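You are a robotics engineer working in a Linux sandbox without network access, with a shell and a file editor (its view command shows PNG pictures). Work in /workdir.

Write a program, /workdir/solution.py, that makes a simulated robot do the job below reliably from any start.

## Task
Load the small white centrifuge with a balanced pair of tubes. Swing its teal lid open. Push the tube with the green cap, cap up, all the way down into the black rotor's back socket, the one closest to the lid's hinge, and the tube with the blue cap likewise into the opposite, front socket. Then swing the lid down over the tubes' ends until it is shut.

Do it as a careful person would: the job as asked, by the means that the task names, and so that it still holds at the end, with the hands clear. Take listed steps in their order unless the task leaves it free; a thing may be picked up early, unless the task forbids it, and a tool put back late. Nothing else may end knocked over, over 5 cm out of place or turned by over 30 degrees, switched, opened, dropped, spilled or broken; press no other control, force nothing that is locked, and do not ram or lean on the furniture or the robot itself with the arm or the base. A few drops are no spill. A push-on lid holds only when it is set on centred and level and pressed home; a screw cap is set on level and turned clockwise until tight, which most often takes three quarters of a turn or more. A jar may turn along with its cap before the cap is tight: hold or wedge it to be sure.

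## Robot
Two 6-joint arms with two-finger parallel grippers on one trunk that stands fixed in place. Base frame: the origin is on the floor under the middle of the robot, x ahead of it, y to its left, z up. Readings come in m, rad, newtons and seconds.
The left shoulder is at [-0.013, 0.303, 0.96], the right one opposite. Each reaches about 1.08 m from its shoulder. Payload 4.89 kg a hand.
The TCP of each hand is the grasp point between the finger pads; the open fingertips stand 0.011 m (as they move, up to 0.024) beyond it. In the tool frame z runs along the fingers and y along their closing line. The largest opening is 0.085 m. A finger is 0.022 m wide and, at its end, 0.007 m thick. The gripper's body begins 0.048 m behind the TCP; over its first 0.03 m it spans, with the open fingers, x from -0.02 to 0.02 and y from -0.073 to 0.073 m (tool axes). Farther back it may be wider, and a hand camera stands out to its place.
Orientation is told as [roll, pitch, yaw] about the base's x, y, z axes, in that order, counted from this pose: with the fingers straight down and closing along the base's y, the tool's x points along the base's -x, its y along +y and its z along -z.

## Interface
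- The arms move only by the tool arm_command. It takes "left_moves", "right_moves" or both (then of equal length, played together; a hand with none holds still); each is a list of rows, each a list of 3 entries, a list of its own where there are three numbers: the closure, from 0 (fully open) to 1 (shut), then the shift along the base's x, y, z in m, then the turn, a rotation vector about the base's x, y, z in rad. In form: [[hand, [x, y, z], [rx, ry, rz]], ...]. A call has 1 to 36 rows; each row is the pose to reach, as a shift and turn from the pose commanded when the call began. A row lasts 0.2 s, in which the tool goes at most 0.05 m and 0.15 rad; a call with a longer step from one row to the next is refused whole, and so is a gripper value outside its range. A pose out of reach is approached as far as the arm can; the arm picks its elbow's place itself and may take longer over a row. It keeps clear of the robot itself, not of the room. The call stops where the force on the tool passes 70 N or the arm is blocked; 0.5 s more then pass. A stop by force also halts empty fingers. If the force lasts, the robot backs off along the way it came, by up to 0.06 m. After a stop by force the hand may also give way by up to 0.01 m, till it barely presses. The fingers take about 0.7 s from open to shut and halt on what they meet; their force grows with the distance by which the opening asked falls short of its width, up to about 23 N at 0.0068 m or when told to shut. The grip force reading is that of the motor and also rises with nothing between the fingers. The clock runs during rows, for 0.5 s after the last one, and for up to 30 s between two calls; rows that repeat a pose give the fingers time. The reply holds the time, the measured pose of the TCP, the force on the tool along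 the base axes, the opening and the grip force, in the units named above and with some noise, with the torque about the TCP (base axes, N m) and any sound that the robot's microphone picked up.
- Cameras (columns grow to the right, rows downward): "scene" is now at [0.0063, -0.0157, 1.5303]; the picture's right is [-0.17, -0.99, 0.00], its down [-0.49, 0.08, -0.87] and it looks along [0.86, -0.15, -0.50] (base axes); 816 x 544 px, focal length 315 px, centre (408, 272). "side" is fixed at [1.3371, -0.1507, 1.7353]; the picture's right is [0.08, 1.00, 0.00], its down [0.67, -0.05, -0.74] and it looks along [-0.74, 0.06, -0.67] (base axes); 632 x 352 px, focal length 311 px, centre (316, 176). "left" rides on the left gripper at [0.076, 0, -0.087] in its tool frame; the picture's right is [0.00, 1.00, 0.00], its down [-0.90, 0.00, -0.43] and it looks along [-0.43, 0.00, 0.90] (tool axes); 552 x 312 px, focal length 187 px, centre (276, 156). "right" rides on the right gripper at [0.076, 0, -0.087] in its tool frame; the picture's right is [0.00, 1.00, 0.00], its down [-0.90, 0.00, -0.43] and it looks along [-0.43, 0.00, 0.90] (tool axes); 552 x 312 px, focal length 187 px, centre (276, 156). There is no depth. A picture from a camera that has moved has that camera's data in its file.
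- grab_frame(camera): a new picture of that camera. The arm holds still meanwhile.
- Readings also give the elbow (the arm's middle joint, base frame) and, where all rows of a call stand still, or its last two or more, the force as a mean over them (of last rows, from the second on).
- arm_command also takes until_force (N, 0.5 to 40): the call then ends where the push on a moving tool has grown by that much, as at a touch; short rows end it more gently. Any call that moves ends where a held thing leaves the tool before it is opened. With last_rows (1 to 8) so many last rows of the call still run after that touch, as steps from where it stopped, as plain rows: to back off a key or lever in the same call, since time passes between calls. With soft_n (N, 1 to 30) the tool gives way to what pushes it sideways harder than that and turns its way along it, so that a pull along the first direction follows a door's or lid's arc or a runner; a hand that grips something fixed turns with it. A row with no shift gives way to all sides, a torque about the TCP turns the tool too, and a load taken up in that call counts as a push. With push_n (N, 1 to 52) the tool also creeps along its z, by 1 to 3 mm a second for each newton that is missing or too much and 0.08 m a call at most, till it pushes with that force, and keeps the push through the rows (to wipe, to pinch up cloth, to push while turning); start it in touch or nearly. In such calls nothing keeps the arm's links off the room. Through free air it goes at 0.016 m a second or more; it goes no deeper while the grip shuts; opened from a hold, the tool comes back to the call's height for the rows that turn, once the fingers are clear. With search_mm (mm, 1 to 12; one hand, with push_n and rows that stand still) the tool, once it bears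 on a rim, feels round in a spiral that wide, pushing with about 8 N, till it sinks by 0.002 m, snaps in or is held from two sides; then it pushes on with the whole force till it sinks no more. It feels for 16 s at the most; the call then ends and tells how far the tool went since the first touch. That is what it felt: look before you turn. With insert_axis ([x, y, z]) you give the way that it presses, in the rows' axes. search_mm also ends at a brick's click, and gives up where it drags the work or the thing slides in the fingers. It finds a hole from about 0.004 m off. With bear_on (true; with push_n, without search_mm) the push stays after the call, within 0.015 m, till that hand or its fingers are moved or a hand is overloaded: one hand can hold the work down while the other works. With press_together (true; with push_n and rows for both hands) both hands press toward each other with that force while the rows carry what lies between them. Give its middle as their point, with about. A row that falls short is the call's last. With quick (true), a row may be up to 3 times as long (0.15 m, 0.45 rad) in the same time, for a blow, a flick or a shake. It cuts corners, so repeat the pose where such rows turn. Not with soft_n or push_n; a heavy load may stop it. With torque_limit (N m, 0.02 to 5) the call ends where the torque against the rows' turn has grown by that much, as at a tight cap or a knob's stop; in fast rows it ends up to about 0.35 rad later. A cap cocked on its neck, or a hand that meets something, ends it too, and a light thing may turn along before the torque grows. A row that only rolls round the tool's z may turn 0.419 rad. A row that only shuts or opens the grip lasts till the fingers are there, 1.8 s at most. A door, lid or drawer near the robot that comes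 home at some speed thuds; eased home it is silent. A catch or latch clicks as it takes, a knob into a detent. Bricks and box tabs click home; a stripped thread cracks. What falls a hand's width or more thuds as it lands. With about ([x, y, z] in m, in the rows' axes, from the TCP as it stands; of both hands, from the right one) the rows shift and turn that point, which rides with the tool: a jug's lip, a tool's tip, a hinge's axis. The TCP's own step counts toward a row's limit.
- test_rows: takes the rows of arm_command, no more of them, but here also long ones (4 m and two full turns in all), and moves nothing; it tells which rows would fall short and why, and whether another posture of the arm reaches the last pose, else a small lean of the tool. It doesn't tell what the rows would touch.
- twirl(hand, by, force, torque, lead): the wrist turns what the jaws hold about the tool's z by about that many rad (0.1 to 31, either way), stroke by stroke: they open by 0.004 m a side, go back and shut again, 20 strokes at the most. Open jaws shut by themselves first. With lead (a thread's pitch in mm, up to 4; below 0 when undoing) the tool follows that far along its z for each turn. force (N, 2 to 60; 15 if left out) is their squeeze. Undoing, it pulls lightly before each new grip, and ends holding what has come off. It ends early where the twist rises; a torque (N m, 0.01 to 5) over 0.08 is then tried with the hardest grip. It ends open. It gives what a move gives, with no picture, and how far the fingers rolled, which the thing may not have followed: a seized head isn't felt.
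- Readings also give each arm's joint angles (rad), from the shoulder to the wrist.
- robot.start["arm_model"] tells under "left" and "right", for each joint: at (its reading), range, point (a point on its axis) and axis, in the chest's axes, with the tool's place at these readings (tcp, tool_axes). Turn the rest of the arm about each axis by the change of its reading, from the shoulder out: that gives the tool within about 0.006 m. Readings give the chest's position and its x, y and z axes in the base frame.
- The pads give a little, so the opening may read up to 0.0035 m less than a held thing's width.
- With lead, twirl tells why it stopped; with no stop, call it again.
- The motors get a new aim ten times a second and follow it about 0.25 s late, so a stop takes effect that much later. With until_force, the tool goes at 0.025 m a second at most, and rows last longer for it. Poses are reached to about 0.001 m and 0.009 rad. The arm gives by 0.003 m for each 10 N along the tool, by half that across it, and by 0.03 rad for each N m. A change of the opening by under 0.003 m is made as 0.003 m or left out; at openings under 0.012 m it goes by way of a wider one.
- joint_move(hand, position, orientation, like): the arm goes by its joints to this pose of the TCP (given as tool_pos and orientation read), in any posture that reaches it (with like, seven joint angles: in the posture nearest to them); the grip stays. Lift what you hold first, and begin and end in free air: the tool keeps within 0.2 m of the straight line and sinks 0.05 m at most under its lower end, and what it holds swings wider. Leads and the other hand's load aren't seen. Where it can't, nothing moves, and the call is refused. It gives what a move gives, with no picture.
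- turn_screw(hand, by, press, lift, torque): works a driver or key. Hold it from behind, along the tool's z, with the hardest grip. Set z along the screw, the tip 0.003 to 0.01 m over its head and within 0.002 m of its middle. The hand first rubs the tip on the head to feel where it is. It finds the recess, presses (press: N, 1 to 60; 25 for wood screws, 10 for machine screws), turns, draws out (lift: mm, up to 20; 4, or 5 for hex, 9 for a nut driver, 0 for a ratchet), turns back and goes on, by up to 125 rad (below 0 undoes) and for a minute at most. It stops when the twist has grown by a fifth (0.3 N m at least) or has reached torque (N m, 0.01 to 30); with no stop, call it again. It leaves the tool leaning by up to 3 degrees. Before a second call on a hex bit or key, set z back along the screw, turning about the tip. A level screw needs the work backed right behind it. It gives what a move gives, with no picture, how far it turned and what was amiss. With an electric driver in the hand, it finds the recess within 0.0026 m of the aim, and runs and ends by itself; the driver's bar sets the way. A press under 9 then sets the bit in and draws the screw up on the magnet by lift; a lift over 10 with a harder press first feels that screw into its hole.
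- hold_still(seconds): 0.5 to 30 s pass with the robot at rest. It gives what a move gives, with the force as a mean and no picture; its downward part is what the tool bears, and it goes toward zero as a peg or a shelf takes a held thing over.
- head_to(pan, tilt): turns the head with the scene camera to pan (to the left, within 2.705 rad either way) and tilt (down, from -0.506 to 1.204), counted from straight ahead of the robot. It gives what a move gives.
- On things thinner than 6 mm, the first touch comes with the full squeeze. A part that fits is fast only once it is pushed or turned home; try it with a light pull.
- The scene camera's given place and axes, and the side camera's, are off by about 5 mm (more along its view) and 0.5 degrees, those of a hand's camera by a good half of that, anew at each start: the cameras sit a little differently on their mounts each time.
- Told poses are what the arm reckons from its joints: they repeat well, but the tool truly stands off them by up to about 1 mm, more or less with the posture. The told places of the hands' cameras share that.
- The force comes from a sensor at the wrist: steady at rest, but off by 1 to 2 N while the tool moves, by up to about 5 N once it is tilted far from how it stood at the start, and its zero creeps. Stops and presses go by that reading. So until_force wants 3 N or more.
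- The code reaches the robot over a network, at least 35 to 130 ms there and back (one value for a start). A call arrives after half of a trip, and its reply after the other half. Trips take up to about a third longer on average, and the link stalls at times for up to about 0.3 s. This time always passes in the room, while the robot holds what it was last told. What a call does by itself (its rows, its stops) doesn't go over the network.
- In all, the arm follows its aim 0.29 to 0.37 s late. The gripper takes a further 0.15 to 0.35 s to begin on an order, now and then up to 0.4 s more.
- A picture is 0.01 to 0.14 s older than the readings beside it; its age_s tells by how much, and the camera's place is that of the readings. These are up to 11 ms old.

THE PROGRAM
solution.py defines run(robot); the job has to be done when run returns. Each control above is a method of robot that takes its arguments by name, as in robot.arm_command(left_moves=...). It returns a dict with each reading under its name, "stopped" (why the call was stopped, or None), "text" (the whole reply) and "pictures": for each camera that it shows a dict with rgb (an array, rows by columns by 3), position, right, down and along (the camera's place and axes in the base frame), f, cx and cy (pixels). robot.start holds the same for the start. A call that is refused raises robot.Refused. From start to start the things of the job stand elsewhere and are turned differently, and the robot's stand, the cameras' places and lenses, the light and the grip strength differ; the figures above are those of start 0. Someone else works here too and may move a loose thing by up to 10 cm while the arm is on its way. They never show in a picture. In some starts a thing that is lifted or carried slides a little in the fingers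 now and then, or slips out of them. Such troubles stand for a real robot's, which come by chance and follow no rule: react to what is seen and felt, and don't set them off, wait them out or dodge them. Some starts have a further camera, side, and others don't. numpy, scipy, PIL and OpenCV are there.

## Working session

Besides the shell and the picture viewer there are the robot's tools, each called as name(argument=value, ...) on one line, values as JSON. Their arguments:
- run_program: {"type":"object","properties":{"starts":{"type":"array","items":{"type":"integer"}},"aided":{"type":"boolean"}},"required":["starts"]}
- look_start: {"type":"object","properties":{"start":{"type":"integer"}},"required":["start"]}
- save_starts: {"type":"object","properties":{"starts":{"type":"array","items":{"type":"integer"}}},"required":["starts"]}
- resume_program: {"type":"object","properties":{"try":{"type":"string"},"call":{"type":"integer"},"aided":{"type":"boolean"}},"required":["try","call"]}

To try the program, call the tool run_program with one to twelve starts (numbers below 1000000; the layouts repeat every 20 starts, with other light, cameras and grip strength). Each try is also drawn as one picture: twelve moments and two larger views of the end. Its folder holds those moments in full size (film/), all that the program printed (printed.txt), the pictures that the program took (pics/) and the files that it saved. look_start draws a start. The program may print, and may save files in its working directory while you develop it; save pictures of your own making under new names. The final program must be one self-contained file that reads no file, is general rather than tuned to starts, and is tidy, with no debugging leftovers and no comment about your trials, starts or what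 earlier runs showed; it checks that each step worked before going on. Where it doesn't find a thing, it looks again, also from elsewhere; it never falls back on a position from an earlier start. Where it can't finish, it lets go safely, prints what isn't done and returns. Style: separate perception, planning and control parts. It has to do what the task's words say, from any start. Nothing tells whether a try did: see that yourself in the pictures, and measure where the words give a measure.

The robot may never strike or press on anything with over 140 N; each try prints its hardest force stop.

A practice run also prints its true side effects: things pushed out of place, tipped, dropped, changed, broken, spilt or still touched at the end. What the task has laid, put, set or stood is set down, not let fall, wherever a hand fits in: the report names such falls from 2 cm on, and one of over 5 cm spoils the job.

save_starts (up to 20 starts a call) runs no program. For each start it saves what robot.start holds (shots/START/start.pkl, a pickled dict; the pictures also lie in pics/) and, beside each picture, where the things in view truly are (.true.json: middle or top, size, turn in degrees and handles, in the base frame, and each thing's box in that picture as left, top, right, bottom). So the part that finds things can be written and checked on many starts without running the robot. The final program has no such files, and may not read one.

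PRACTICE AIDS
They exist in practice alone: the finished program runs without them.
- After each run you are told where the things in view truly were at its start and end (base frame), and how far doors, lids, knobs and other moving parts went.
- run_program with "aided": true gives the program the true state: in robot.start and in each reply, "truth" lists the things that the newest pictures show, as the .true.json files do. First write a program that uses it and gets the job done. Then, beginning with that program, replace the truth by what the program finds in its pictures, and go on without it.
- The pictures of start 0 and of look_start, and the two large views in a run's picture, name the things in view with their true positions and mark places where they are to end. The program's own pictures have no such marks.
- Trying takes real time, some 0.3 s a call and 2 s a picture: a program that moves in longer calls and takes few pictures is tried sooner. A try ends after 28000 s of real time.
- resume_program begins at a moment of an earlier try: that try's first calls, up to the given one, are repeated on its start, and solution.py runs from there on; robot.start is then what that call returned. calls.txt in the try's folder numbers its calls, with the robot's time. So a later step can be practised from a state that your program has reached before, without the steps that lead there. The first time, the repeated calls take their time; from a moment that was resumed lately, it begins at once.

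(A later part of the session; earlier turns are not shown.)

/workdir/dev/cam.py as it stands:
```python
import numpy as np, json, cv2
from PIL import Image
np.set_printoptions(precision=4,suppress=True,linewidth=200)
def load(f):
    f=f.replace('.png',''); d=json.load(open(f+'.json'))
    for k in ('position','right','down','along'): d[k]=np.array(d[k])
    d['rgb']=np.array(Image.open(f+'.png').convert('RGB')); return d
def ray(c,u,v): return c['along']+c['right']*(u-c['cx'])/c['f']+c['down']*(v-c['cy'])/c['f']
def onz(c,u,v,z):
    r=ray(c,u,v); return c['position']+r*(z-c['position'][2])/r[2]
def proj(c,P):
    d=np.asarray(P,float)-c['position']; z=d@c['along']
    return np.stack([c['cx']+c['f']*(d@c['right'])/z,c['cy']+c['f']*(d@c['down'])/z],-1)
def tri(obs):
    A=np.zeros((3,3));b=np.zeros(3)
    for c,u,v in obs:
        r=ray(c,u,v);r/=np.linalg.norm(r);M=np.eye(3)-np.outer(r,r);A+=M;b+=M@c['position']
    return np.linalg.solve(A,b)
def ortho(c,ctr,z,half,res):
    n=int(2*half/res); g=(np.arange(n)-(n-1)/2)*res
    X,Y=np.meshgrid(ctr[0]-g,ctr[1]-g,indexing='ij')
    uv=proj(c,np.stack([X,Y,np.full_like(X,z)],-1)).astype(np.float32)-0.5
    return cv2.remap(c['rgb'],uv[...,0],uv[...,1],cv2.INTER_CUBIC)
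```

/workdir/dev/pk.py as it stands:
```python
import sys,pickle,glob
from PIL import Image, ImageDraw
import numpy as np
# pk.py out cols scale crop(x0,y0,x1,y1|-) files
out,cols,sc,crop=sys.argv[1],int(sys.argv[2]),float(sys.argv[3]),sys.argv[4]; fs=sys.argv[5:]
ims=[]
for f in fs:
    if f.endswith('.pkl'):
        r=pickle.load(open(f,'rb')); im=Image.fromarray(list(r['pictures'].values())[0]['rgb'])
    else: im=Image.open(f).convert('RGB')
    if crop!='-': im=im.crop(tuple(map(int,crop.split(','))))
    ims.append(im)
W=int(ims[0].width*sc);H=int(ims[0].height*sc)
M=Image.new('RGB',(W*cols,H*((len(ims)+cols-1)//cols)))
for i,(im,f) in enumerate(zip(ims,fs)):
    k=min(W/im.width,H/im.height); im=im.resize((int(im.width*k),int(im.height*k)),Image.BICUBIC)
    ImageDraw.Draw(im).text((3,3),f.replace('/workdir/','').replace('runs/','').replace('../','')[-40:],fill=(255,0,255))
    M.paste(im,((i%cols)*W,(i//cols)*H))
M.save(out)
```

run_program(starts=[1,3,4,5,6,7,8,9,10,11,12,13], aided=true)

```text
start 1: the program ran to its end; ended at 81 s after 39 calls; force stops 0; side effects: none; picture: runs/004_start1/film.png
truly, at the start (base frame, m): centrifuge lid middle [0.885, -0.05, 0.957], turned to -0.0 degrees (shut 0.0, open 95.0); suspension tube middle [0.47, -0.05, 0.787], turned 180.0 degrees; suspension tube middle [0.47, 0.07, 0.787], turned 180.0 degrees
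truly, at the end (base frame, m): centrifuge lid middle [0.885, -0.05, 0.957], turned to -0.0 degrees (shut 0.0, open 95.0); suspension tube middle [0.47, -0.051, 0.787], turned -180.0 degrees; suspension tube middle [0.47, 0.071, 0.787], turned -180.0 degrees; suspension tube middle [0.47, 0.03, 0.787], turned -170.0 degrees; suspension tube middle [0.47, -0.01, 0.787], turned 162.0 degrees; spin rack middle [0.47, 0.01, 0.76], turned -90.0 degrees; centrifuge start key middle [0.664, 0.01, 0.802], slid to -0.0 (shut 0.0, open 0.003); grinding ball middle [0.447, 0.268, 0.754], turned 180.0 degrees; grinding ball middle [0.413, 0.268, 0.754], turned 180.0 degrees; ball dish middle [0.43, 0.281, 0.752], turned 80.0 degrees; grinding ball middle [0.43, 0.3, 0.754], turned 180.0 degrees; centrifuge timer dial middle [0.677, -0.12, 0.826], turned to 0.0 degrees (shut 0.0, open 120.0); planetary mill timer dial middle [0.617, 0.34, 0.833], turned to 0.0 degrees (shut 0.0, open 120.0); milling jar lid middle [0.44, 0.41, 0.802], turned -90.0 degrees; milling jar middle [0.44, 0.41, 0.772], turned -90.0 degrees; pestle middle [0.45, -0.31, 0.759], turned -70.0 degrees
truly, parts that move: centrifuge lid turns from 0 (shut) to 95 (open) degrees: -0 at the start, -0 to -0 on the way, -0 at the end; centrifuge timer dial turns from 0 (shut) to 120 (open) degrees: 0 at the start, 0 to 0 on the way, 0 at the end; centrifuge start key slides from 0 (shut) to 3 (open) mm: -0 at the start, -0 to -0 on the way, -0 at the end; planetary mill timer dial turns from 0 (shut) to 120 (open) degrees: 0 at the start, 0 to 0 on the way, 0 at the end; milling pedestal second drawer slides from 0 (shut) to 330 (open) mm: 0 at the start, 0 to 0 on the way, 0 at the end; centrifuge power switch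 turns from -7 (shut) to 7 (open) degrees: -7 at the start, -7 to -7 on the way, -7 at the end

start 3: the program ran to its end; ended at 79 s after 39 calls; force stops 0; side effects: none; picture: runs/004_start3/film.png
truly, at the start (base frame, m): centrifuge lid middle [0.885, -0.1, 0.957], turned to -0.0 degrees (shut 0.0, open 95.0); suspension tube middle [0.342, -0.14, 0.787], turned 180.0 degrees; suspension tube middle [0.342, -0.02, 0.787], turned 180.0 degrees
truly, at the end (base frame, m): centrifuge lid middle [0.885, -0.1, 0.957], turned to -0.0 degrees (shut 0.0, open 95.0); suspension tube middle [0.343, -0.141, 0.787], turned 168.0 degrees; suspension tube middle [0.342, -0.02, 0.787], turned -172.0 degrees; suspension tube middle [0.342, -0.06, 0.787], turned -170.0 degrees; suspension tube middle [0.342, -0.1, 0.787], turned 162.0 degrees; spin rack middle [0.342, -0.08, 0.76], turned -90.0 degrees; grinding ball middle [0.413, 0.218, 0.754], turned 180.0 degrees; grinding ball middle [0.447, 0.218, 0.754], turned 180.0 degrees; ball dish middle [0.43, 0.231, 0.752], turned 80.0 degrees; grinding ball middle [0.43, 0.25, 0.754], turned 180.0 degrees; centrifuge start key middle [0.664, -0.04, 0.802], slid to -0.0 (shut 0.0, open 0.003); centrifuge timer dial middle [0.677, -0.17, 0.826], turned to 0.0 degrees (shut 0.0, open 120.0); pestle middle [0.45, -0.36, 0.759], turned -70.0 degrees; milling jar lid middle [0.44, 0.36, 0.802], turned -90.0 degrees; milling jar middle [0.44, 0.36, 0.772], turned -90.0 degrees; planetary mill timer dial middle [0.617, 0.29, 0.833], turned to 0.0 degrees (shut 0.0, open 120.0)
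truly, parts that move: centrifuge lid turns from 0 (shut) to 95 (open) degrees: -0 at the start, -0 to -0 on the way, -0 at the end; centrifuge timer dial turns from 0 (shut) to 120 (open) degrees: 0 at the start, 0 to 0 on the way, 0 at the end; centrifuge start key slides from 0 (shut) to 3 (open) mm: -0 at the start, -0 to -0 on the way, -0 at the end; planetary mill timer dial turns from 0 (shut) to 120 (open) degrees: 0 at the start, 0 to 0 on the way, 0 at the end

start 4: the program ran to its end; ended at 80 s after 39 calls; force stops 0; side effects: none; picture: runs/004_start4/film.png
truly, at the start (base frame, m): centrifuge lid middle [0.885, -0.15, 0.957], turned to -0.0 degrees (shut 0.0, open 95.0); suspension tube middle [0.47, -0.241, 0.787], turned 180.0 degrees; suspension tube middle [0.47, -0.121, 0.787], turned 180.0 degrees
truly, at the end (base frame, m): centrifuge lid middle [0.885, -0.15, 0.957], turned to -0.0 degrees (shut 0.0, open 95.0); suspension tube middle [0.47, -0.241, 0.787], turned -173.0 degrees; suspension tube middle [0.47, -0.121, 0.787], turned 180.0 degrees; suspension tube middle [0.47, -0.161, 0.787], turned -170.0 degrees; suspension tube middle [0.47, -0.201, 0.787], turned 162.0 degrees; spin rack middle [0.47, -0.181, 0.76], turned -90.0 degrees; centrifuge start key middle [0.664, -0.09, 0.802], slid to -0.0 (shut 0.0, open 0.003); centrifuge timer dial middle [0.677, -0.22, 0.826], turned to 0.0 degrees (shut 0.0, open 120.0); grinding ball middle [0.447, 0.168, 0.754], turned 180.0 degrees; grinding ball middle [0.413, 0.168, 0.754], turned 180.0 degrees; pestle middle [0.45, -0.41, 0.759], turned -70.0 degrees; ball dish middle [0.43, 0.181, 0.752], turned 80.0 degrees; grinding ball middle [0.43,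 0.2, 0.754], turned 180.0 degrees; planetary mill timer dial middle [0.617, 0.24, 0.833], turned to 0.0 degrees (shut 0.0, open 120.0); mortar middle [0.7, -0.43, 0.785], turned 180.0 degrees; milling jar lid middle [0.44, 0.31, 0.802], turned -90.0 degrees
truly, parts that move: centrifuge lid turns from 0 (shut) to 95 (open) degrees: -0 at the start, -0 to -0 on the way, -0 at the end; centrifuge timer dial turns from 0 (shut) to 120 (open) degrees: 0 at the start, 0 to 0 on the way, 0 at the end; centrifuge start key slides from 0 (shut) to 3 (open) mm: -0 at the start, -0 to -0 on the way, -0 at the end; milling pedestal second drawer slides from 0 (shut) to 330 (open) mm: 0 at the start, 0 to 0 on the way, 0 at the end; planetary mill timer dial turns from 0 (shut) to 120 (open) degrees: 0 at the start, 0 to 0 on the way, 0 at the end

start 5: the program ran to its end; ended at 81 s after 39 calls; force stops 0; side effects: none; picture: runs/004_start5/film.png
truly, at the start (base frame, m): centrifuge lid middle [0.885, -0.15, 0.957], turned to -0.0 degrees (shut 0.0, open 95.0); suspension tube middle [0.427, -0.19, 0.787], turned 180.0 degrees; suspension tube middle [0.427, -0.07, 0.787], turned 180.0 degrees
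truly, at the end (base frame, m): centrifuge lid middle [0.885, -0.15, 0.957], turned to -0.0 degrees (shut 0.0, open 95.0); suspension tube middle [0.428, -0.19, 0.787], turned 180.0 degrees; suspension tube middle [0.427, -0.07, 0.787], turned 179.0 degrees; suspension tube middle [0.427, -0.11, 0.787], turned -170.0 degrees; suspension tube middle [0.427, -0.15, 0.787], turned 162.0 degrees; spin rack middle [0.427, -0.13, 0.76], turned -90.0 degrees; centrifuge start key middle [0.664, -0.09, 0.802], slid to -0.0 (shut 0.0, open 0.003); grinding ball middle [0.413, 0.168, 0.754], turned 180.0 degrees; grinding ball middle [0.447, 0.168, 0.754], turned 180.0 degrees; ball dish middle [0.43, 0.181, 0.752], turned 80.0 degrees; centrifuge timer dial middle [0.677, -0.22, 0.826], turned to 0.0 degrees (shut 0.0, open 120.0); grinding ball middle [0.43, 0.2, 0.754], turned 180.0 degrees; planetary mill timer dial middle [0.617, 0.24, 0.833], turned to 0.0 degrees (shut 0.0, open 120.0); pestle middle [0.45, -0.41, 0.759], turned -70.0 degrees; milling jar lid middle [0.44, 0.31, 0.802], turned -90.0 degrees; milling jar middle [0.44, 0.31, 0.772], turned -90.0 degrees
truly, parts that move: centrifuge lid turns from 0 (shut) to 95 (open) degrees: -0 at the start, -0 to -0 on the way, -0 at the end; centrifuge timer dial turns from 0 (shut) to 120 (open) degrees: 0 at the start, 0 to 0 on the way, 0 at the end; centrifuge start key slides from 0 (shut) to 3 (open) mm: -0 at the start, -0 to -0 on the way, -0 at the end; milling pedestal second drawer slides from 0 (shut) to 330 (open) mm: 0 at the start, 0 to 0 on the way, 0 at the end; planetary mill timer dial turns from 0 (shut) to 120 (open) degrees: 0 at the start, 0 to 0 on the way, 0 at the end; centrifuge power switch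 turns from -7 (shut) to 7 (open) degrees: -7 at the start, -7 to -7 on the way, -7 at the end

start 6: the program ran to its end; ended at 80 s after 39 calls; force stops 0; side effects: none; picture: runs/004_start6/film.png
truly, at the start (base frame, m): centrifuge lid middle [0.885, -0.15, 0.957], turned to -0.0 degrees (shut 0.0, open 95.0); suspension tube middle [0.365, -0.19, 0.787], turned 180.0 degrees; suspension tube middle [0.365, -0.07, 0.787], turned 180.0 degrees
truly, at the end (base frame, m): centrifuge lid middle [0.885, -0.15, 0.957], turned to -0.0 degrees (shut 0.0, open 95.0); suspension tube middle [0.365, -0.19, 0.787], turned 180.0 degrees; suspension tube middle [0.365, -0.07, 0.787], turned 180.0 degrees; suspension tube middle [0.365, -0.11, 0.787], turned -170.0 degrees; suspension tube middle [0.365, -0.15, 0.787], turned 162.0 degrees; spin rack middle [0.365, -0.13, 0.76], turned -90.0 degrees; grinding ball middle [0.413, 0.168, 0.754], turned 180.0 degrees; grinding ball middle [0.447, 0.168, 0.754], turned 180.0 degrees; ball dish middle [0.43, 0.181, 0.752], turned 80.0 degrees; centrifuge start key middle [0.664, -0.09, 0.802], slid to -0.0 (shut 0.0, open 0.003); grinding ball middle [0.43, 0.2, 0.754], turned 180.0 degrees; centrifuge timer dial middle [0.677, -0.22, 0.826], turned to -0.0 degrees (shut 0.0, open 120.0); pestle middle [0.45, -0.41, 0.759], turned -70.0 degrees; milling jar lid middle [0.44, 0.31, 0.802], turned -90.0 degrees; planetary mill timer dial middle [0.617, 0.24, 0.833], turned to 0.0 degrees (shut 0.0, open 120.0); milling jar middle [0.44, 0.31, 0.772], turned -90.0 degrees
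truly, parts that move: centrifuge lid turns from 0 (shut) to 95 (open) degrees: -0 at the start, -0 to -0 on the way, -0 at the end; centrifuge timer dial turns from 0 (shut) to 120 (open) degrees: -0 at the start, -0 to -0 on the way, -0 at the end; centrifuge start key slides from 0 (shut) to 3 (open) mm: -0 at the start, -0 to -0 on the way, -0 at the end; milling pedestal second drawer slides from 0 (shut) to 330 (open) mm: 0 at the start, 0 to 0 on the way, 0 at the end; planetary mill timer dial turns from 0 (shut) to 120 (open) degrees: 0 at the start, 0 to 0 on the way, 0 at the end

start 7: the program ran to its end; ended at 81 s after 39 calls; force stops 0; side effects: none; picture: runs/004_start7/film.png
truly, at the start (base frame, m): centrifuge lid middle [0.885, -0.15, 0.957], turned to -0.0 degrees (shut 0.0, open 95.0); suspension tube middle [0.533, -0.19, 0.787], turned -180.0 degrees; suspension tube middle [0.533, -0.07, 0.787], turned -180.0 degrees
truly, at the end (base frame, m): centrifuge lid middle [0.885, -0.15, 0.957], turned to -0.0 degrees (shut 0.0, open 95.0); suspension tube middle [0.532, -0.189, 0.787], turned 180.0 degrees; suspension tube middle [0.533, -0.07, 0.787], turned -179.0 degrees; suspension tube middle [0.533, -0.11, 0.787], turned -170.0 degrees; suspension tube middle [0.533, -0.15, 0.787], turned 162.0 degrees; spin rack middle [0.533, -0.13, 0.76], turned -90.0 degrees; centrifuge start key middle [0.664, -0.09, 0.802], slid to -0.0 (shut 0.0, open 0.003); centrifuge timer dial middle [0.677, -0.22, 0.826], turned to 0.0 degrees (shut 0.0, open 120.0); grinding ball middle [0.447, 0.168, 0.754], turned 180.0 degrees; centrifuge power switch middle [0.8, 0.019, 0.795], turned to -7.0 degrees (shut -7.0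, open 7.0); grinding ball middle [0.413, 0.168, 0.754], turned 180.0 degrees; ball dish middle [0.43, 0.181, 0.752], turned 80.0 degrees; planetary mill timer dial middle [0.617, 0.24, 0.833], turned to 0.0 degrees (shut 0.0, open 120.0); grinding ball middle [0.43, 0.2, 0.754], turned 180.0 degrees; pestle middle [0.45, -0.41, 0.759], turned -70.0 degrees; milling jar lid middle [0.44, 0.31, 0.802], turned -90.0 degrees
truly, parts that move: centrifuge lid turns from 0 (shut) to 95 (open) degrees: -0 at the start, -0 to -0 on the way, -0 at the end; centrifuge timer dial turns from 0 (shut) to 120 (open) degrees: 0 at the start, 0 to 0 on the way, 0 at the end; centrifuge start key slides from 0 (shut) to 3 (open) mm: -0 at the start, -0 to -0 on the way, -0 at the end; centrifuge power switch turns from -7 (shut) to 7 (open) degrees: -7 at the start, -7 to -7 on the way, -7 at the end; planetary mill timer dial turns from 0 (shut) to 120 (open) degrees: 0 at the start, 0 to 0 on the way, 0 at the end

start 8: the program ran to its end; ended at 72 s after 36 calls; force stops 0; side effects: none; picture: runs/004_start8/film.png
truly, at the start (base frame, m): centrifuge lid middle [0.885, -0.2, 0.957], turned to -0.0 degrees (shut 0.0, open 95.0); suspension tube middle [0.47, -0.142, 0.787], turned -180.0 degrees; suspension tube middle [0.47, -0.022, 0.787], turned -180.0 degrees
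truly, at the end (base frame, m): centrifuge lid middle [0.885, -0.2, 0.957], turned to -0.0 degrees (shut 0.0, open 95.0); suspension tube middle [0.47, -0.142, 0.787], turned -166.0 degrees; suspension tube middle [0.533, -0.167, 0.785], turned -123.0 degrees; suspension tube middle [0.47, -0.102, 0.787], turned 162.0 degrees; suspension tube middle [0.47, -0.062, 0.787], turned -170.0 degrees; centrifuge start key middle [0.664, -0.14, 0.802], slid to -0.0 (shut 0.0, open 0.003); centrifuge timer dial middle [0.677, -0.27, 0.826], turned to 0.0 degrees (shut 0.0, open 120.0); spin rack middle [0.47, -0.082, 0.76], turned -90.0 degrees; planetary mill timer dial middle [0.617, 0.19, 0.833], turned to 0.0 degrees (shut 0.0, open 120.0); grinding ball middle [0.447, 0.118, 0.754], turned 180.0 degrees; grinding ball middle [0.413, 0.118, 0.754], turned 180.0 degrees; ball dish middle [0.43, 0.131, 0.752], turned 80.0 degrees
truly, parts that move: centrifuge lid turns from 0 (shut) to 95 (open) degrees: -0 at the start, -0 to -0 on the way, -0 at the end; centrifuge start key slides from 0 (shut) to 3 (open) mm: -0 at the start, -0 to -0 on the way, -0 at the end; centrifuge timer dial turns from 0 (shut) to 120 (open) degrees: 0 at the start, 0 to 0 on the way, 0 at the end; planetary mill timer dial turns from 0 (shut) to 120 (open) degrees: 0 at the start, 0 to 0 on the way, 0 at the end; milling pedestal second drawer slides from 0 (shut) to 330 (open) mm: 0 at the start, 0 to 0 on the way, 0 at the end; planetary mill start key slides from 0 (shut) to 3 (open) mm: -0 at the start, -0 to -0 on the way, -0 at the end; centrifuge power switch turns from -7 (shut) to 7 (open) degrees: -7 at the start, -7 to -7 on the way, -7 at the end

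start 9: the program ran to its end; ended at 32 s after 17 calls; force stops 0; side effects: none; picture: runs/004_start9/film.png
truly, at the start (base frame, m): centrifuge lid middle [0.885, -0.2, 0.957], turned to -0.0 degrees (shut 0.0, open 95.0); suspension tube middle [0.47, -0.334, 0.787], turned 180.0 degrees; suspension tube middle [0.47, -0.214, 0.787], turned 180.0 degrees
truly, at the end (base frame, m): centrifuge lid middle [0.885, -0.2, 0.957], turned to -0.0 degrees (shut 0.0, open 95.0); suspension tube middle [0.583, -0.254, 0.751], turned 57.0 degrees; suspension tube middle [0.47, -0.214, 0.787], turned 180.0 degrees; centrifuge timer dial middle [0.677, -0.27, 0.826], turned to 0.0 degrees (shut 0.0, open 120.0); suspension tube middle [0.47, -0.254, 0.787], turned -170.0 degrees; suspension tube middle [0.47, -0.294, 0.787], turned 162.0 degrees; centrifuge start key middle [0.664, -0.14, 0.802], slid to -0.0 (shut 0.0, open 0.003); spin rack middle [0.47, -0.274, 0.76], turned -90.0 degrees; pestle middle [0.45, -0.46, 0.759], turned -70.0 degrees; mortar middle [0.7, -0.48, 0.785], turned 180.0 degrees; centrifuge power switch middle [0.8, -0.032, 0.795], turned to -7.0 degrees (shut -7.0, open 7.0)
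truly, parts that move: centrifuge lid turns from 0 (shut) to 95 (open) degrees: -0 at the start, -0 to -0 on the way, -0 at the end; centrifuge timer dial turns from 0 (shut) to 120 (open) degrees: 0 at the start, 0 to 0 on the way, 0 at the end; centrifuge start key slides from 0 (shut) to 3 (open) mm: -0 at the start, -0 to -0 on the way, -0 at the end; milling pedestal second drawer slides from 0 (shut) to 330 (open) mm: 0 at the start, 0 to 0 on the way, 0 at the end; centrifuge power switch turns from -7 (shut) to 7 (open) degrees: -7 at the start, -7 to -7 on the way, -7 at the end

start 10: the program ran to its end; ended at 80 s after 39 calls; force stops 0; side effects: none; picture: runs/004_start10/film.png
truly, at the start (base frame, m): centrifuge lid middle [0.885, -0.1, 0.957], turned to -0.0 degrees (shut 0.0, open 95.0); suspension tube middle [0.47, -0.073, 0.787], turned 180.0 degrees; suspension tube middle [0.47, 0.047, 0.787], turned 180.0 degrees
truly, at the end (base frame, m): centrifuge lid middle [0.885, -0.1, 0.957], turned to -0.0 degrees (shut 0.0, open 95.0); suspension tube middle [0.471, -0.074, 0.787], turned 180.0 degrees; suspension tube middle [0.47, 0.047, 0.787], turned 180.0 degrees; suspension tube middle [0.47, 0.007, 0.787], turned -170.0 degrees; suspension tube middle [0.47, -0.033, 0.787], turned 162.0 degrees; spin rack middle [0.47, -0.013, 0.76], turned -90.0 degrees; grinding ball middle [0.447, 0.218, 0.754], turned 180.0 degrees; centrifuge start key middle [0.664, -0.04, 0.802], slid to -0.0 (shut 0.0, open 0.003); grinding ball middle [0.413, 0.218, 0.754], turned 180.0 degrees; ball dish middle [0.43, 0.231, 0.752], turned 80.0 degrees; grinding ball middle [0.43, 0.25, 0.754], turned 180.0 degrees; planetary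 mill timer dial middle [0.617, 0.29, 0.833], turned to 0.0 degrees (shut 0.0, open 120.0); centrifuge timer dial middle [0.677, -0.17, 0.826], turned to -0.0 degrees (shut 0.0, open 120.0); milling jar lid middle [0.44, 0.36, 0.802], turned -90.0 degrees; milling jar middle [0.44, 0.36, 0.772], turned -90.0 degrees; planetary mill start key middle [0.604, 0.42, 0.808], slid to -0.0 (shut 0.0, open 0.003)
truly, parts that move: centrifuge lid turns from 0 (shut) to 95 (open) degrees: -0 at the start, -0 to -0 on the way, -0 at the end; centrifuge start key slides from 0 (shut) to 3 (open) mm: -0 at the start, -0 to -0 on the way, -0 at the end; centrifuge timer dial turns from 0 (shut) to 120 (open) degrees: -0 at the start, -0 to -0 on the way, -0 at the end; planetary mill timer dial turns from 0 (shut) to 120 (open) degrees: 0 at the start, 0 to 0 on the way, 0 at the end; milling pedestal second drawer slides from 0 (shut) to 330 (open) mm: 0 at the start, 0 to 0 on the way, 0 at the end; planetary mill start key slides from 0 (shut) to 3 (open) mm: -0 at the start, -0 to -0 on the way, -0 at the end; centrifuge power switch turns from -7 (shut) to 7 (open) degrees: -7 at the start, -7 to -7 on the way, -7 at the end

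start 11: the program ran to its end; ended at 81 s after 39 calls; force stops 0; side effects: none; picture: runs/004_start11/film.png
truly, at the start (base frame, m): centrifuge lid middle [0.885, -0.1, 0.957], turned to -0.0 degrees (shut 0.0, open 95.0); suspension tube middle [0.378, -0.14, 0.787], turned -180.0 degrees; suspension tube middle [0.378, -0.02, 0.787], turned -180.0 degrees
truly, at the end (base frame, m): centrifuge lid middle [0.885, -0.1, 0.957], turned to -0.0 degrees (shut 0.0, open 95.0); suspension tube middle [0.378, -0.14, 0.787], turned 179.0 degrees; suspension tube middle [0.378, -0.02, 0.787], turned -180.0 degrees; suspension tube middle [0.378, -0.06, 0.787], turned -170.0 degrees; suspension tube middle [0.378, -0.1, 0.787], turned 162.0 degrees; spin rack middle [0.378, -0.08, 0.76], turned -90.0 degrees; grinding ball middle [0.413, 0.218, 0.754], turned 180.0 degrees; grinding ball middle [0.447, 0.218, 0.754], turned 180.0 degrees; ball dish middle [0.43, 0.231, 0.752], turned 80.0 degrees; centrifuge start key middle [0.664, -0.04, 0.802], slid to -0.0 (shut 0.0, open 0.003); grinding ball middle [0.43, 0.25, 0.754], turned 180.0 degrees; centrifuge timer dial middle [0.677, -0.17, 0.826], turned to 0.0 degrees (shut 0.0, open 120.0); pestle middle [0.45, -0.36, 0.759], turned -70.0 degrees; planetary mill timer dial middle [0.617, 0.29, 0.833], turned to -0.0 degrees (shut 0.0, open 120.0); milling jar lid middle [0.44, 0.36, 0.802], turned -90.0 degrees; milling jar middle [0.44, 0.36, 0.772], turned -90.0 degrees
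truly, parts that move: centrifuge lid turns from 0 (shut) to 95 (open) degrees: -0 at the start, -0 to -0 on the way, -0 at the end; centrifuge timer dial turns from 0 (shut) to 120 (open) degrees: 0 at the start, 0 to 0 on the way, 0 at the end; centrifuge start key slides from 0 (shut) to 3 (open) mm: -0 at the start, -0 to -0 on the way, -0 at the end; milling pedestal second drawer slides from 0 (shut) to 330 (open) mm: 0 at the start, 0 to 0 on the way, 0 at the end; planetary mill timer dial turns from 0 (shut) to 120 (open) degrees: -0 at the start, -0 to -0 on the way, -0 at the end

start 12: the program ran to its end; ended at 78 s after 39 calls; force stops 0; side effects: none; picture: runs/004_start12/film.png
truly, at the start (base frame, m): centrifuge lid middle [0.885, -0.1, 0.957], turned to -0.0 degrees (shut 0.0, open 95.0); suspension tube middle [0.615, -0.14, 0.787], turned 180.0 degrees; suspension tube middle [0.615, -0.02, 0.787], turned 180.0 degrees
truly, at the end (base frame, m): centrifuge lid middle [0.885, -0.1, 0.957], turned to -0.0 degrees (shut 0.0, open 95.0); suspension tube middle [0.615, -0.14, 0.787], turned -180.0 degrees; suspension tube middle [0.615, -0.019, 0.787], turned 179.0 degrees; centrifuge start key middle [0.664, -0.04, 0.802], slid to -0.0 (shut 0.0, open 0.003); suspension tube middle [0.615, -0.06, 0.787], turned -170.0 degrees; suspension tube middle [0.615, -0.1, 0.787], turned 162.0 degrees; spin rack middle [0.615, -0.08, 0.76], turned -90.0 degrees; centrifuge timer dial middle [0.677, -0.17, 0.826], turned to 0.0 degrees (shut 0.0, open 120.0); centrifuge power switch middle [0.8, 0.068, 0.795], turned to -7.0 degrees (shut -7.0, open 7.0); planetary mill timer dial middle [0.617, 0.29, 0.833], turned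 to 0.0 degrees (shut 0.0, open 120.0); grinding ball middle [0.447, 0.218, 0.754], turned 180.0 degrees; grinding ball middle [0.413, 0.218, 0.754], turned 180.0 degrees; ball dish middle [0.43, 0.231, 0.752], turned 80.0 degrees; grinding ball middle [0.43, 0.25, 0.754], turned 180.0 degrees; mortar middle [0.7, -0.38, 0.785], turned 180.0 degrees; pestle middle [0.45, -0.36, 0.759], turned -70.0 degrees
truly, parts that move: centrifuge lid turns from 0 (shut) to 95 (open) degrees: -0 at the start, -0 to -0 on the way, -0 at the end; centrifuge timer dial turns from 0 (shut) to 120 (open) degrees: 0 at the start, 0 to 0 on the way, 0 at the end; centrifuge start key slides from 0 (shut) to 3 (open) mm: -0 at the start, -0 to -0 on the way, -0 at the end; planetary mill timer dial turns from 0 (shut) to 120 (open) degrees: 0 at the start, 0 to 0 on the way, 0 at the end; milling pedestal second drawer slides from 0 (shut) to 330 (open) mm: 0 at the start, 0 to 0 on the way, 0 at the end; centrifuge power switch turns from -7 (shut) to 7 (open) degrees: -7 at the start, -7 to -7 on the way, -7 at the end

start 13: the program ran to its end; ended at 80 s after 39 calls; force stops 0; side effects: none; picture: runs/004_start13/film.png
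truly, at the start (base frame, m): centrifuge lid middle [0.885, -0.15, 0.957], turned to -0.0 degrees (shut 0.0, open 95.0); suspension tube middle [0.547, -0.19, 0.787], turned 180.0 degrees; suspension tube middle [0.547, -0.07, 0.787], turned 180.0 degrees
truly, at the end (base frame, m): centrifuge lid middle [0.885, -0.15, 0.957], turned to -0.0 degrees (shut 0.0, open 95.0); suspension tube middle [0.547, -0.19, 0.787], turned -166.0 degrees; suspension tube middle [0.547, -0.071, 0.787], turned -165.0 degrees; suspension tube middle [0.547, -0.11, 0.787], turned -170.0 degrees; suspension tube middle [0.547, -0.15, 0.787], turned 162.0 degrees; centrifuge start key middle [0.664, -0.09, 0.802], slid to -0.0 (shut 0.0, open 0.003); spin rack middle [0.547, -0.13, 0.76], turned -90.0 degrees; centrifuge timer dial middle [0.677, -0.22, 0.826], turned to 0.0 degrees (shut 0.0, open 120.0); grinding ball middle [0.447, 0.168, 0.754], turned 180.0 degrees; grinding ball middle [0.413, 0.168, 0.754], turned 180.0 degrees; ball dish middle [0.43, 0.181, 0.752], turned 80.0 degrees; planetary mill timer dial middle [0.617, 0.24, 0.833], turned to 0.0 degrees (shut 0.0, open 120.0); grinding ball middle [0.43, 0.2, 0.754], turned 180.0 degrees; pestle middle [0.45, -0.41, 0.759], turned -70.0 degrees; milling jar lid middle [0.44, 0.31, 0.802], turned -90.0 degrees; mortar middle [0.7, -0.43, 0.785], turned 180.0 degrees
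truly, parts that move: centrifuge lid turns from 0 (shut) to 95 (open) degrees: -0 at the start, -0 to -0 on the way, -0 at the end; centrifuge timer dial turns from 0 (shut) to 120 (open) degrees: 0 at the start, 0 to 0 on the way, 0 at the end; centrifuge start key slides from 0 (shut) to 3 (open) mm: -0 at the start, -0 to -0 on the way, -0 at the end; planetary mill timer dial turns from 0 (shut) to 120 (open) degrees: 0 at the start, 0 to 0 on the way, 0 at the end; centrifuge power switch turns from -7 (shut) to 7 (open) degrees: -7 at the start, -7 to -7 on the way, -7 at the end
```

```bash
cd /workdir/runs; cat > ../dev/relsum.py <<'EOF'
import sys,re,numpy as np
for f in sys.argv[1:]:
    prev=None; print(f)
    for l in open(f):
        if 'REL' in l:
            m=re.match(r'\s*REL (\w+) (\w+) ([\d.]+) \[([^\]]*)\] (\[[^\]]*\]) tilt (\d+) w ([-\d.]+) ([-\d.]+) (.*)',l)
            v=np.array(m[4].split(),float)
            if m[2]=='g' or np.abs(v-prev).max()>1.6:
                if m[2]!='g' or m[1]=='green': print('  ',m[1],m[2],m[3],v,m[5],'tilt',m[6],'w',m[7],m[8],m[9][:60].replace('None','-'))
            prev=v
        elif 'STOPPED' in l: print(l[:200])
EOF
python3 ../dev/relsum.py 004_start*/log.txt
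```

```text
004_start1/log.txt
   green g 14.5 [14.7  0.3 31.9] [0.469, -0.05, 0.788] tilt 0 w 0.0222 32.9 - -
004_start10/log.txt
   green g 14.2 [14.2  0.  31.4] [0.47, -0.073, 0.788] tilt 0 w 0.0224 34.7 - -
004_start11/log.txt
   green g 14.0 [14.8 -0.4 32.1] [0.378, -0.14, 0.788] tilt 0 w 0.0225 30.1 - -
004_start12/log.txt
   green g 14.0 [14.8  0.1 31.4] [0.615, -0.14, 0.788] tilt 0 w 0.0224 25.9 - -
004_start13/log.txt
   green g 14.5 [15.5 -0.  33. ] [0.547, -0.19, 0.787] tilt 0 w 0.0224 38.8 - -
   green up2 33.0 [17.4 -0.2 35.5] [0.547, -0.191, 1.009] tilt 1 w 0.0216 38.7 - -
   blue fwd 63.0 [ 9.   0.4 34.9] [0.849, -0.15, 1.065] tilt 0 w 0.0216 38.8 - -
   blue up2 72.4 [10.7 -0.5 36.8] [0.547, -0.069, 1.01] tilt 0 w 0.0216 38.7 - -
004_start3/log.txt
   green g 14.0 [14.5 -0.2 31.5] [0.342, -0.14, 0.788] tilt 0 w 0.0224 24.4 - -
004_start4/log.txt
   green g 14.8 [14.9  1.  32.4] [0.469, -0.241, 0.788] tilt 0 w 0.0224 30.4 - -
004_start5/log.txt
   green g 14.0 [15.1  0.1 32.8] [0.427, -0.19, 0.787] tilt 0 w 0.0224 31.6 - -
004_start6/log.txt
   green g 14.2 [15.4  0.2 33.4] [0.365, -0.19, 0.787] tilt 0 w 0.0223 38.2 - -
004_start7/log.txt
   green g 15.3 [14.9 -0.7 32.3] [0.534, -0.19, 0.788] tilt 0 w 0.0223 23.5 - -
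004_start8/log.txt
   green g 14.8 [14.6  0.2 32.3] [0.47, -0.142, 0.788] tilt 0 w 0.0225 32.7 - -
   blue back 70.5 [10.4 -0.3 37.1] [0.549, -0.2, 1.061] tilt 0 w 0.0216 32.7 - -
   blue up2 72.0 [ 55.4 -10.9 294.6] [0.54, -0.166, 0.785] tilt 7 w 0.0 25.0 stopped in row 5 (right hand): the held thing left the tool;
004_start9/log.txt
   green g 14.9 [14.4  0.5 31.1] [0.469, -0.334, 0.788] tilt 0 w 0.0223 26.5 - -
   green up2 31.4 [179.7   9.8 244.4] [0.47, -0.254, 0.787] tilt 0 w 0.0 19.8 stopped in row 5 (right hand): the held thing left the tool;
```

```bash
cd /workdir/runs; for s in 8 9 13; do grep REL 004_start$s/log.txt | sed -e 's/None None//' | cut -c8-330 | tail -n $([ $s = 13 ] && echo 22 || echo 10); done; grep -h "^T " 004_start*/log.txt | cut -c1-60 | head -0; python3 ../dev/pk.py /tmp/a.png 2 1 - 004_start8/f*lost.pkl 004_start9/f*lost.pkl
```

```text
green in 39.3 [15.4  0.5 33.3] [0.47, -0.142, 0.788] tilt 0 w 0.0216 33.2 stopped in row 2 (right hand): the force on the tool changed by as much as was asked; the commanded pose now lies on the row's line, as far along as the tool got None
blue g 55.4 [ 9.5  0.5 34.2] [0.47, -0.022, 0.788] tilt 0 w 0.0225 32.4 
blue up 56.5 [ 9.8 -0.2 34.5] [0.47, -0.021, 0.857] tilt 0 w 0.0225 32.8 
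blue up2 58.0 [ 9.1  0.2 34.9] [0.47, -0.022, 1.012] tilt 0 w 0.0225 32.9 
blue turn 61.5 [ 9.5  0.3 34.4] [0.55, -0.2, 1.044] tilt 0 w 0.0225 33.2 
blue fwd 62.8 [10.1 -0.6 34.6] [0.649, -0.2, 1.065] tilt 0 w 0.0219 32.7 
blue fwd 64.7 [10.2  0.2 35.3] [0.849, -0.2, 1.063] tilt 0 w 0.0219 33.0 
blue hold 68.2 [10.3 -0.4 34.7] [0.849, -0.201, 1.063] tilt 0 w 0.0219 32.6 
blue back 70.5 [10.4 -0.3 37.1] [0.549, -0.2, 1.061] tilt 0 w 0.0216 32.7 
blue up2 72.0 [ 55.4 -10.9 294.6] [0.54, -0.166, 0.785] tilt 7 w 0.0 25.0 stopped in row 5 (right hand): the held thing left the tool; the commanded pose is now the measured one thud
green g 14.9 [14.4  0.5 31.1] [0.469, -0.334, 0.788] tilt 0 w 0.0223 26.5 
green up 16.0 [14.7  0.1 31.1] [0.47, -0.334, 0.859] tilt 0 w 0.0223 26.9 
green up2 17.6 [14.6 -0.1 31.7] [0.47, -0.334, 1.013] tilt 0 w 0.022 27.3 
green turn 21.1 [15.  -0.4 31.8] [0.55, -0.2, 1.045] tilt 0 w 0.022 26.6 
green fwd 22.4 [14.9 -0.7 31.6] [0.65, -0.201, 1.065] tilt 0 w 0.022 26.6 
green fwd 24.1 [15.1 -0.5 31.9] [0.849, -0.2, 1.065] tilt 0 w 0.022 26.8 
green hold 27.7 [14.5 -0.9 32. ] [0.85, -0.201, 1.065] tilt 0 w 0.022 26.6 
green back 30.0 [15.9 -0.  31.5] [0.549, -0.2, 1.064] tilt 1 w 0.022 26.5 
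green up2 31.4 [179.7   9.8 244.4] [0.47, -0.254, 0.787] tilt 0 w 0.0 19.8 stopped in row 5 (right hand): the held thing left the tool; the commanded pose is now the measured one thud
green g 14.5 [15.5 -0.  33. ] [0.547, -0.19, 0.787] tilt 0 w 0.0224 38.8 
green up 15.6 [14.9  0.4 32.3] [0.547, -0.19, 0.857] tilt 0 w 0.0224 38.6 
green up2 17.0 [15.  -0.  32.6] [0.547, -0.19, 1.012] tilt 0 w 0.0224 39.3 
green turn 20.5 [15.6  0.6 32.7] [0.55, -0.149, 1.044] tilt 0 w 0.0224 39.1 
green fwd 21.8 [15.4 -0.2 32.1] [0.649, -0.15, 1.064] tilt 0 w 0.0224 38.7 
green fwd 23.7 [15.9 -0.2 32.2] [0.849, -0.15, 1.065] tilt 1 w 0.0221 39.0 
green hold 27.2 [15.9 -0.1 31.8] [0.849, -0.15, 1.065] tilt 1 w 0.0221 38.3 
green back 29.5 [16.4 -0.  32.4] [0.549, -0.15, 1.063] tilt 1 w 0.0216 39.2 
green up2 33.0 [17.4 -0.2 35.5] [0.547, -0.191, 1.009] tilt 1 w 0.0216 38.7 
green dn 34.8 [17.6  0.3 34.9] [0.547, -0.19, 0.844] tilt 1 w 0.0216 38.7 
green in 38.0 [17.6  0.1 34.7] [0.547, -0.191, 0.788] tilt 1 w 0.0216 39.2 stopped in row 2 (right hand): the force on the tool changed by as much as was asked; the commanded pose now lies on the row's line, as far along as the tool got None
blue g 53.9 [ 9.5  0.1 34.6] [0.547, -0.07, 0.787] tilt 0 w 0.0224 38.6 
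blue up 55.0 [ 9.6 -0.1 33.8] [0.547, -0.07, 0.858] tilt 0 w 0.0224 38.3 
blue up2 56.6 [ 9.2  0.5 33.7] [0.547, -0.069, 1.013] tilt 0 w 0.0221 38.8 
blue turn 60.1 [ 9.3  0.4 33.7] [0.55, -0.149, 1.045] tilt 0 w 0.0221 38.7 
blue fwd 61.4 [ 9.6  0.1 33.1] [0.65, -0.15, 1.065] tilt 0 w 0.0221 38.7 
blue fwd 63.0 [ 9.   0.4 34.9] [0.849, -0.15, 1.065] tilt 0 w 0.0216 38.8 
blue hold 66.6 [ 9.2  0.4 34. ] [0.849, -0.15, 1.065] tilt 0 w 0.0216 38.4 
blue back 68.9 [ 9.4  0.3 34.6] [0.55, -0.15, 1.064] tilt 0 w 0.0216 38.7 
blue up2 72.4 [10.7 -0.5 36.8] [0.547, -0.069, 1.01] tilt 0 w 0.0216 38.7 
blue dn 74.1 [10.7 -0.3 36.8] [0.547, -0.07, 0.845] tilt 0 w 0.0216 38.9 
blue in 77.4 [ 9.7 -0.5 36.7] [0.547, -0.071, 0.788] tilt 0 w 0.0216 38.8 stopped in row 2 (right hand): the force on the tool changed by as much as was asked; the commanded pose now lies on the row's line, as far along as the tool got None
```

View /tmp/a.png

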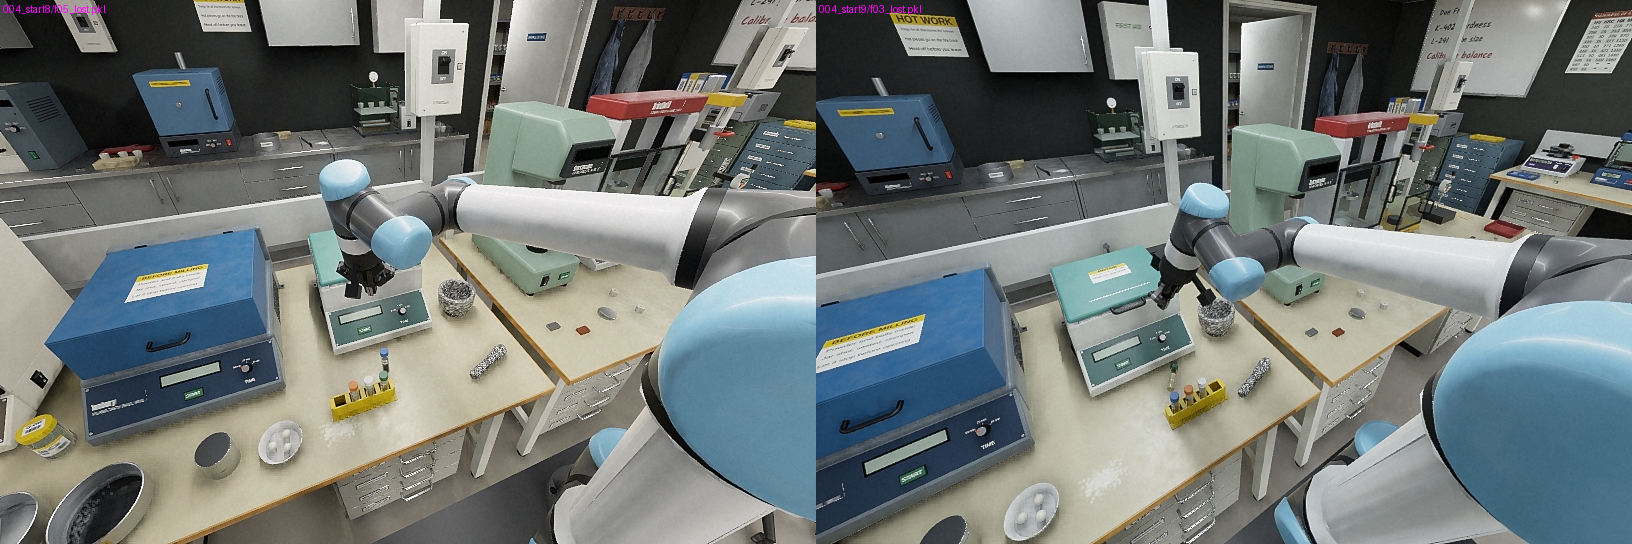

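```bash
cd /workdir/runs; python3 ../dev/pk.py /tmp/a.png 10 2.4 243,85,309,235 004_start{1,3,4,5,6,7,10,11,12,13}/f*greenheld.pkl 004_start{1,3,4,5,6,7,10,11,12,13}/f*blueheld.pkl;  python3 ../dev/pk.py /tmp/b.png 6 2 211,40,341,190 004_start{1,3,4,7,12,13}/f*greenA.pkl 004_start{1,3,4,7,12,13}/f*blueA.pkl
```

```text
(no output)
```

View /tmp/a.png

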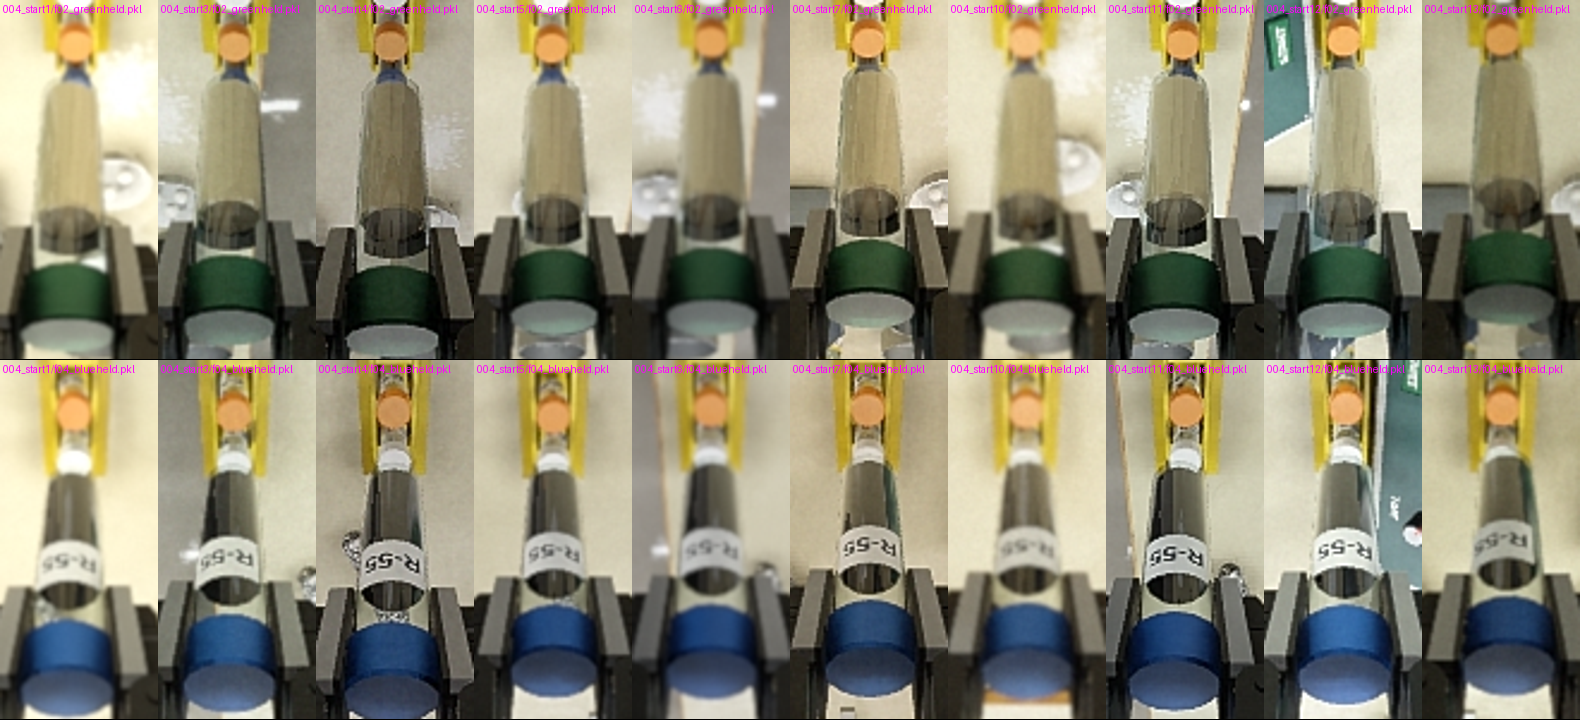

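View /tmp/b.png

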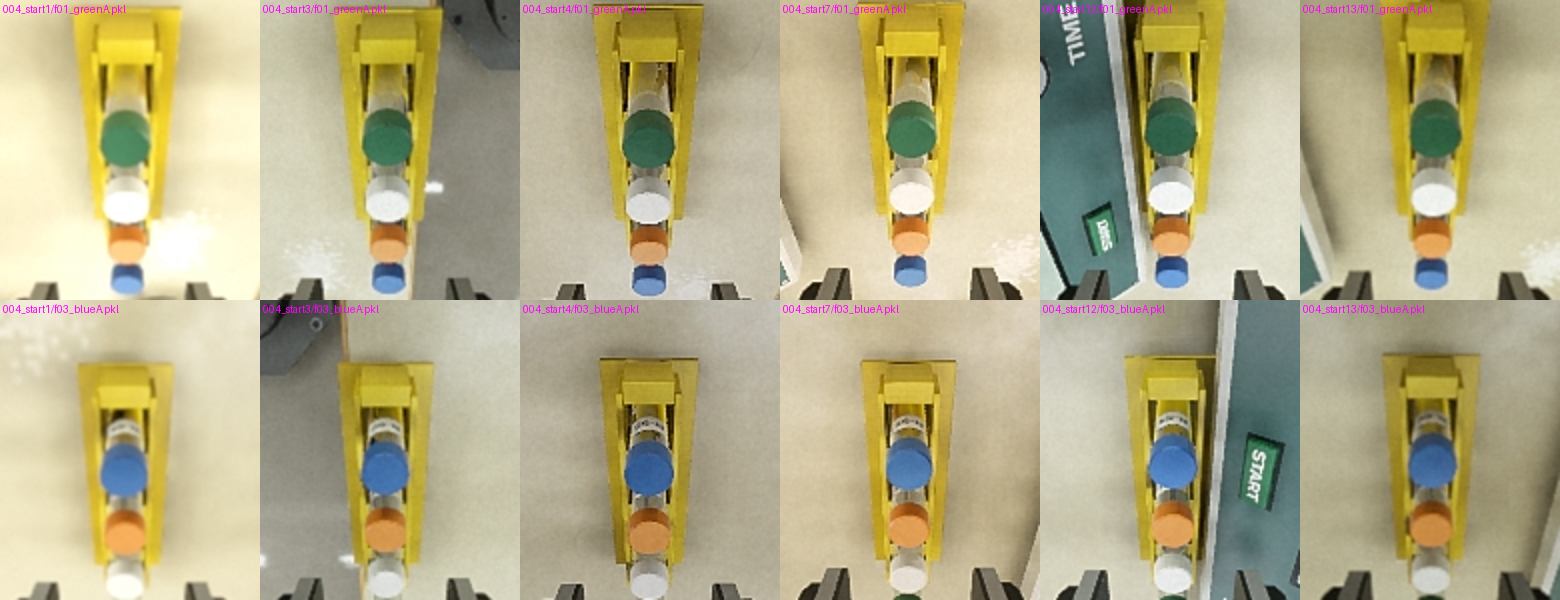

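```bash
cd /workdir/dev; cat > t3.py <<'EOF'
from cam import *
import pickle
def L(f): 
    r=pickle.load(open(f,'rb')); return list(r['pictures'].values())[0]
ims=[]
for run,H in (('003_start0',[0.752,-0.15]),('003_start17',[0.702,0.15])):
    c=L(f'../runs/{run}/f03_lidB.pkl')
    o=ortho(c,[H[0]+0.02,H[1]],0.957,0.075,0.0003)
    for k in range(-7,8):
        p=int(250+k*0.01/0.0003); cv2.line(o,(p,0),(p,8),(255,0,0),1); cv2.line(o,(0,p),(8,p),(255,0,0),1)
    ims.append(o)
    c=L(f'../runs/{run}/f07_openback.pkl')
    ims.append(cv2.resize(c['rgb'][40:240,176:376],(500,500),interpolation=cv2.INTER_CUBIC))
Image.fromarray(np.hstack(ims[:3])).save('/tmp/a.png')
EOF
python3 t3.py; cd ../runs/003_start0;  python3 ../../dev/pk.py /tmp/b.png 3 1 - f02* f03* f04* f08* f09* f10* f06* f22* f35*
```

```text
(no output)
```

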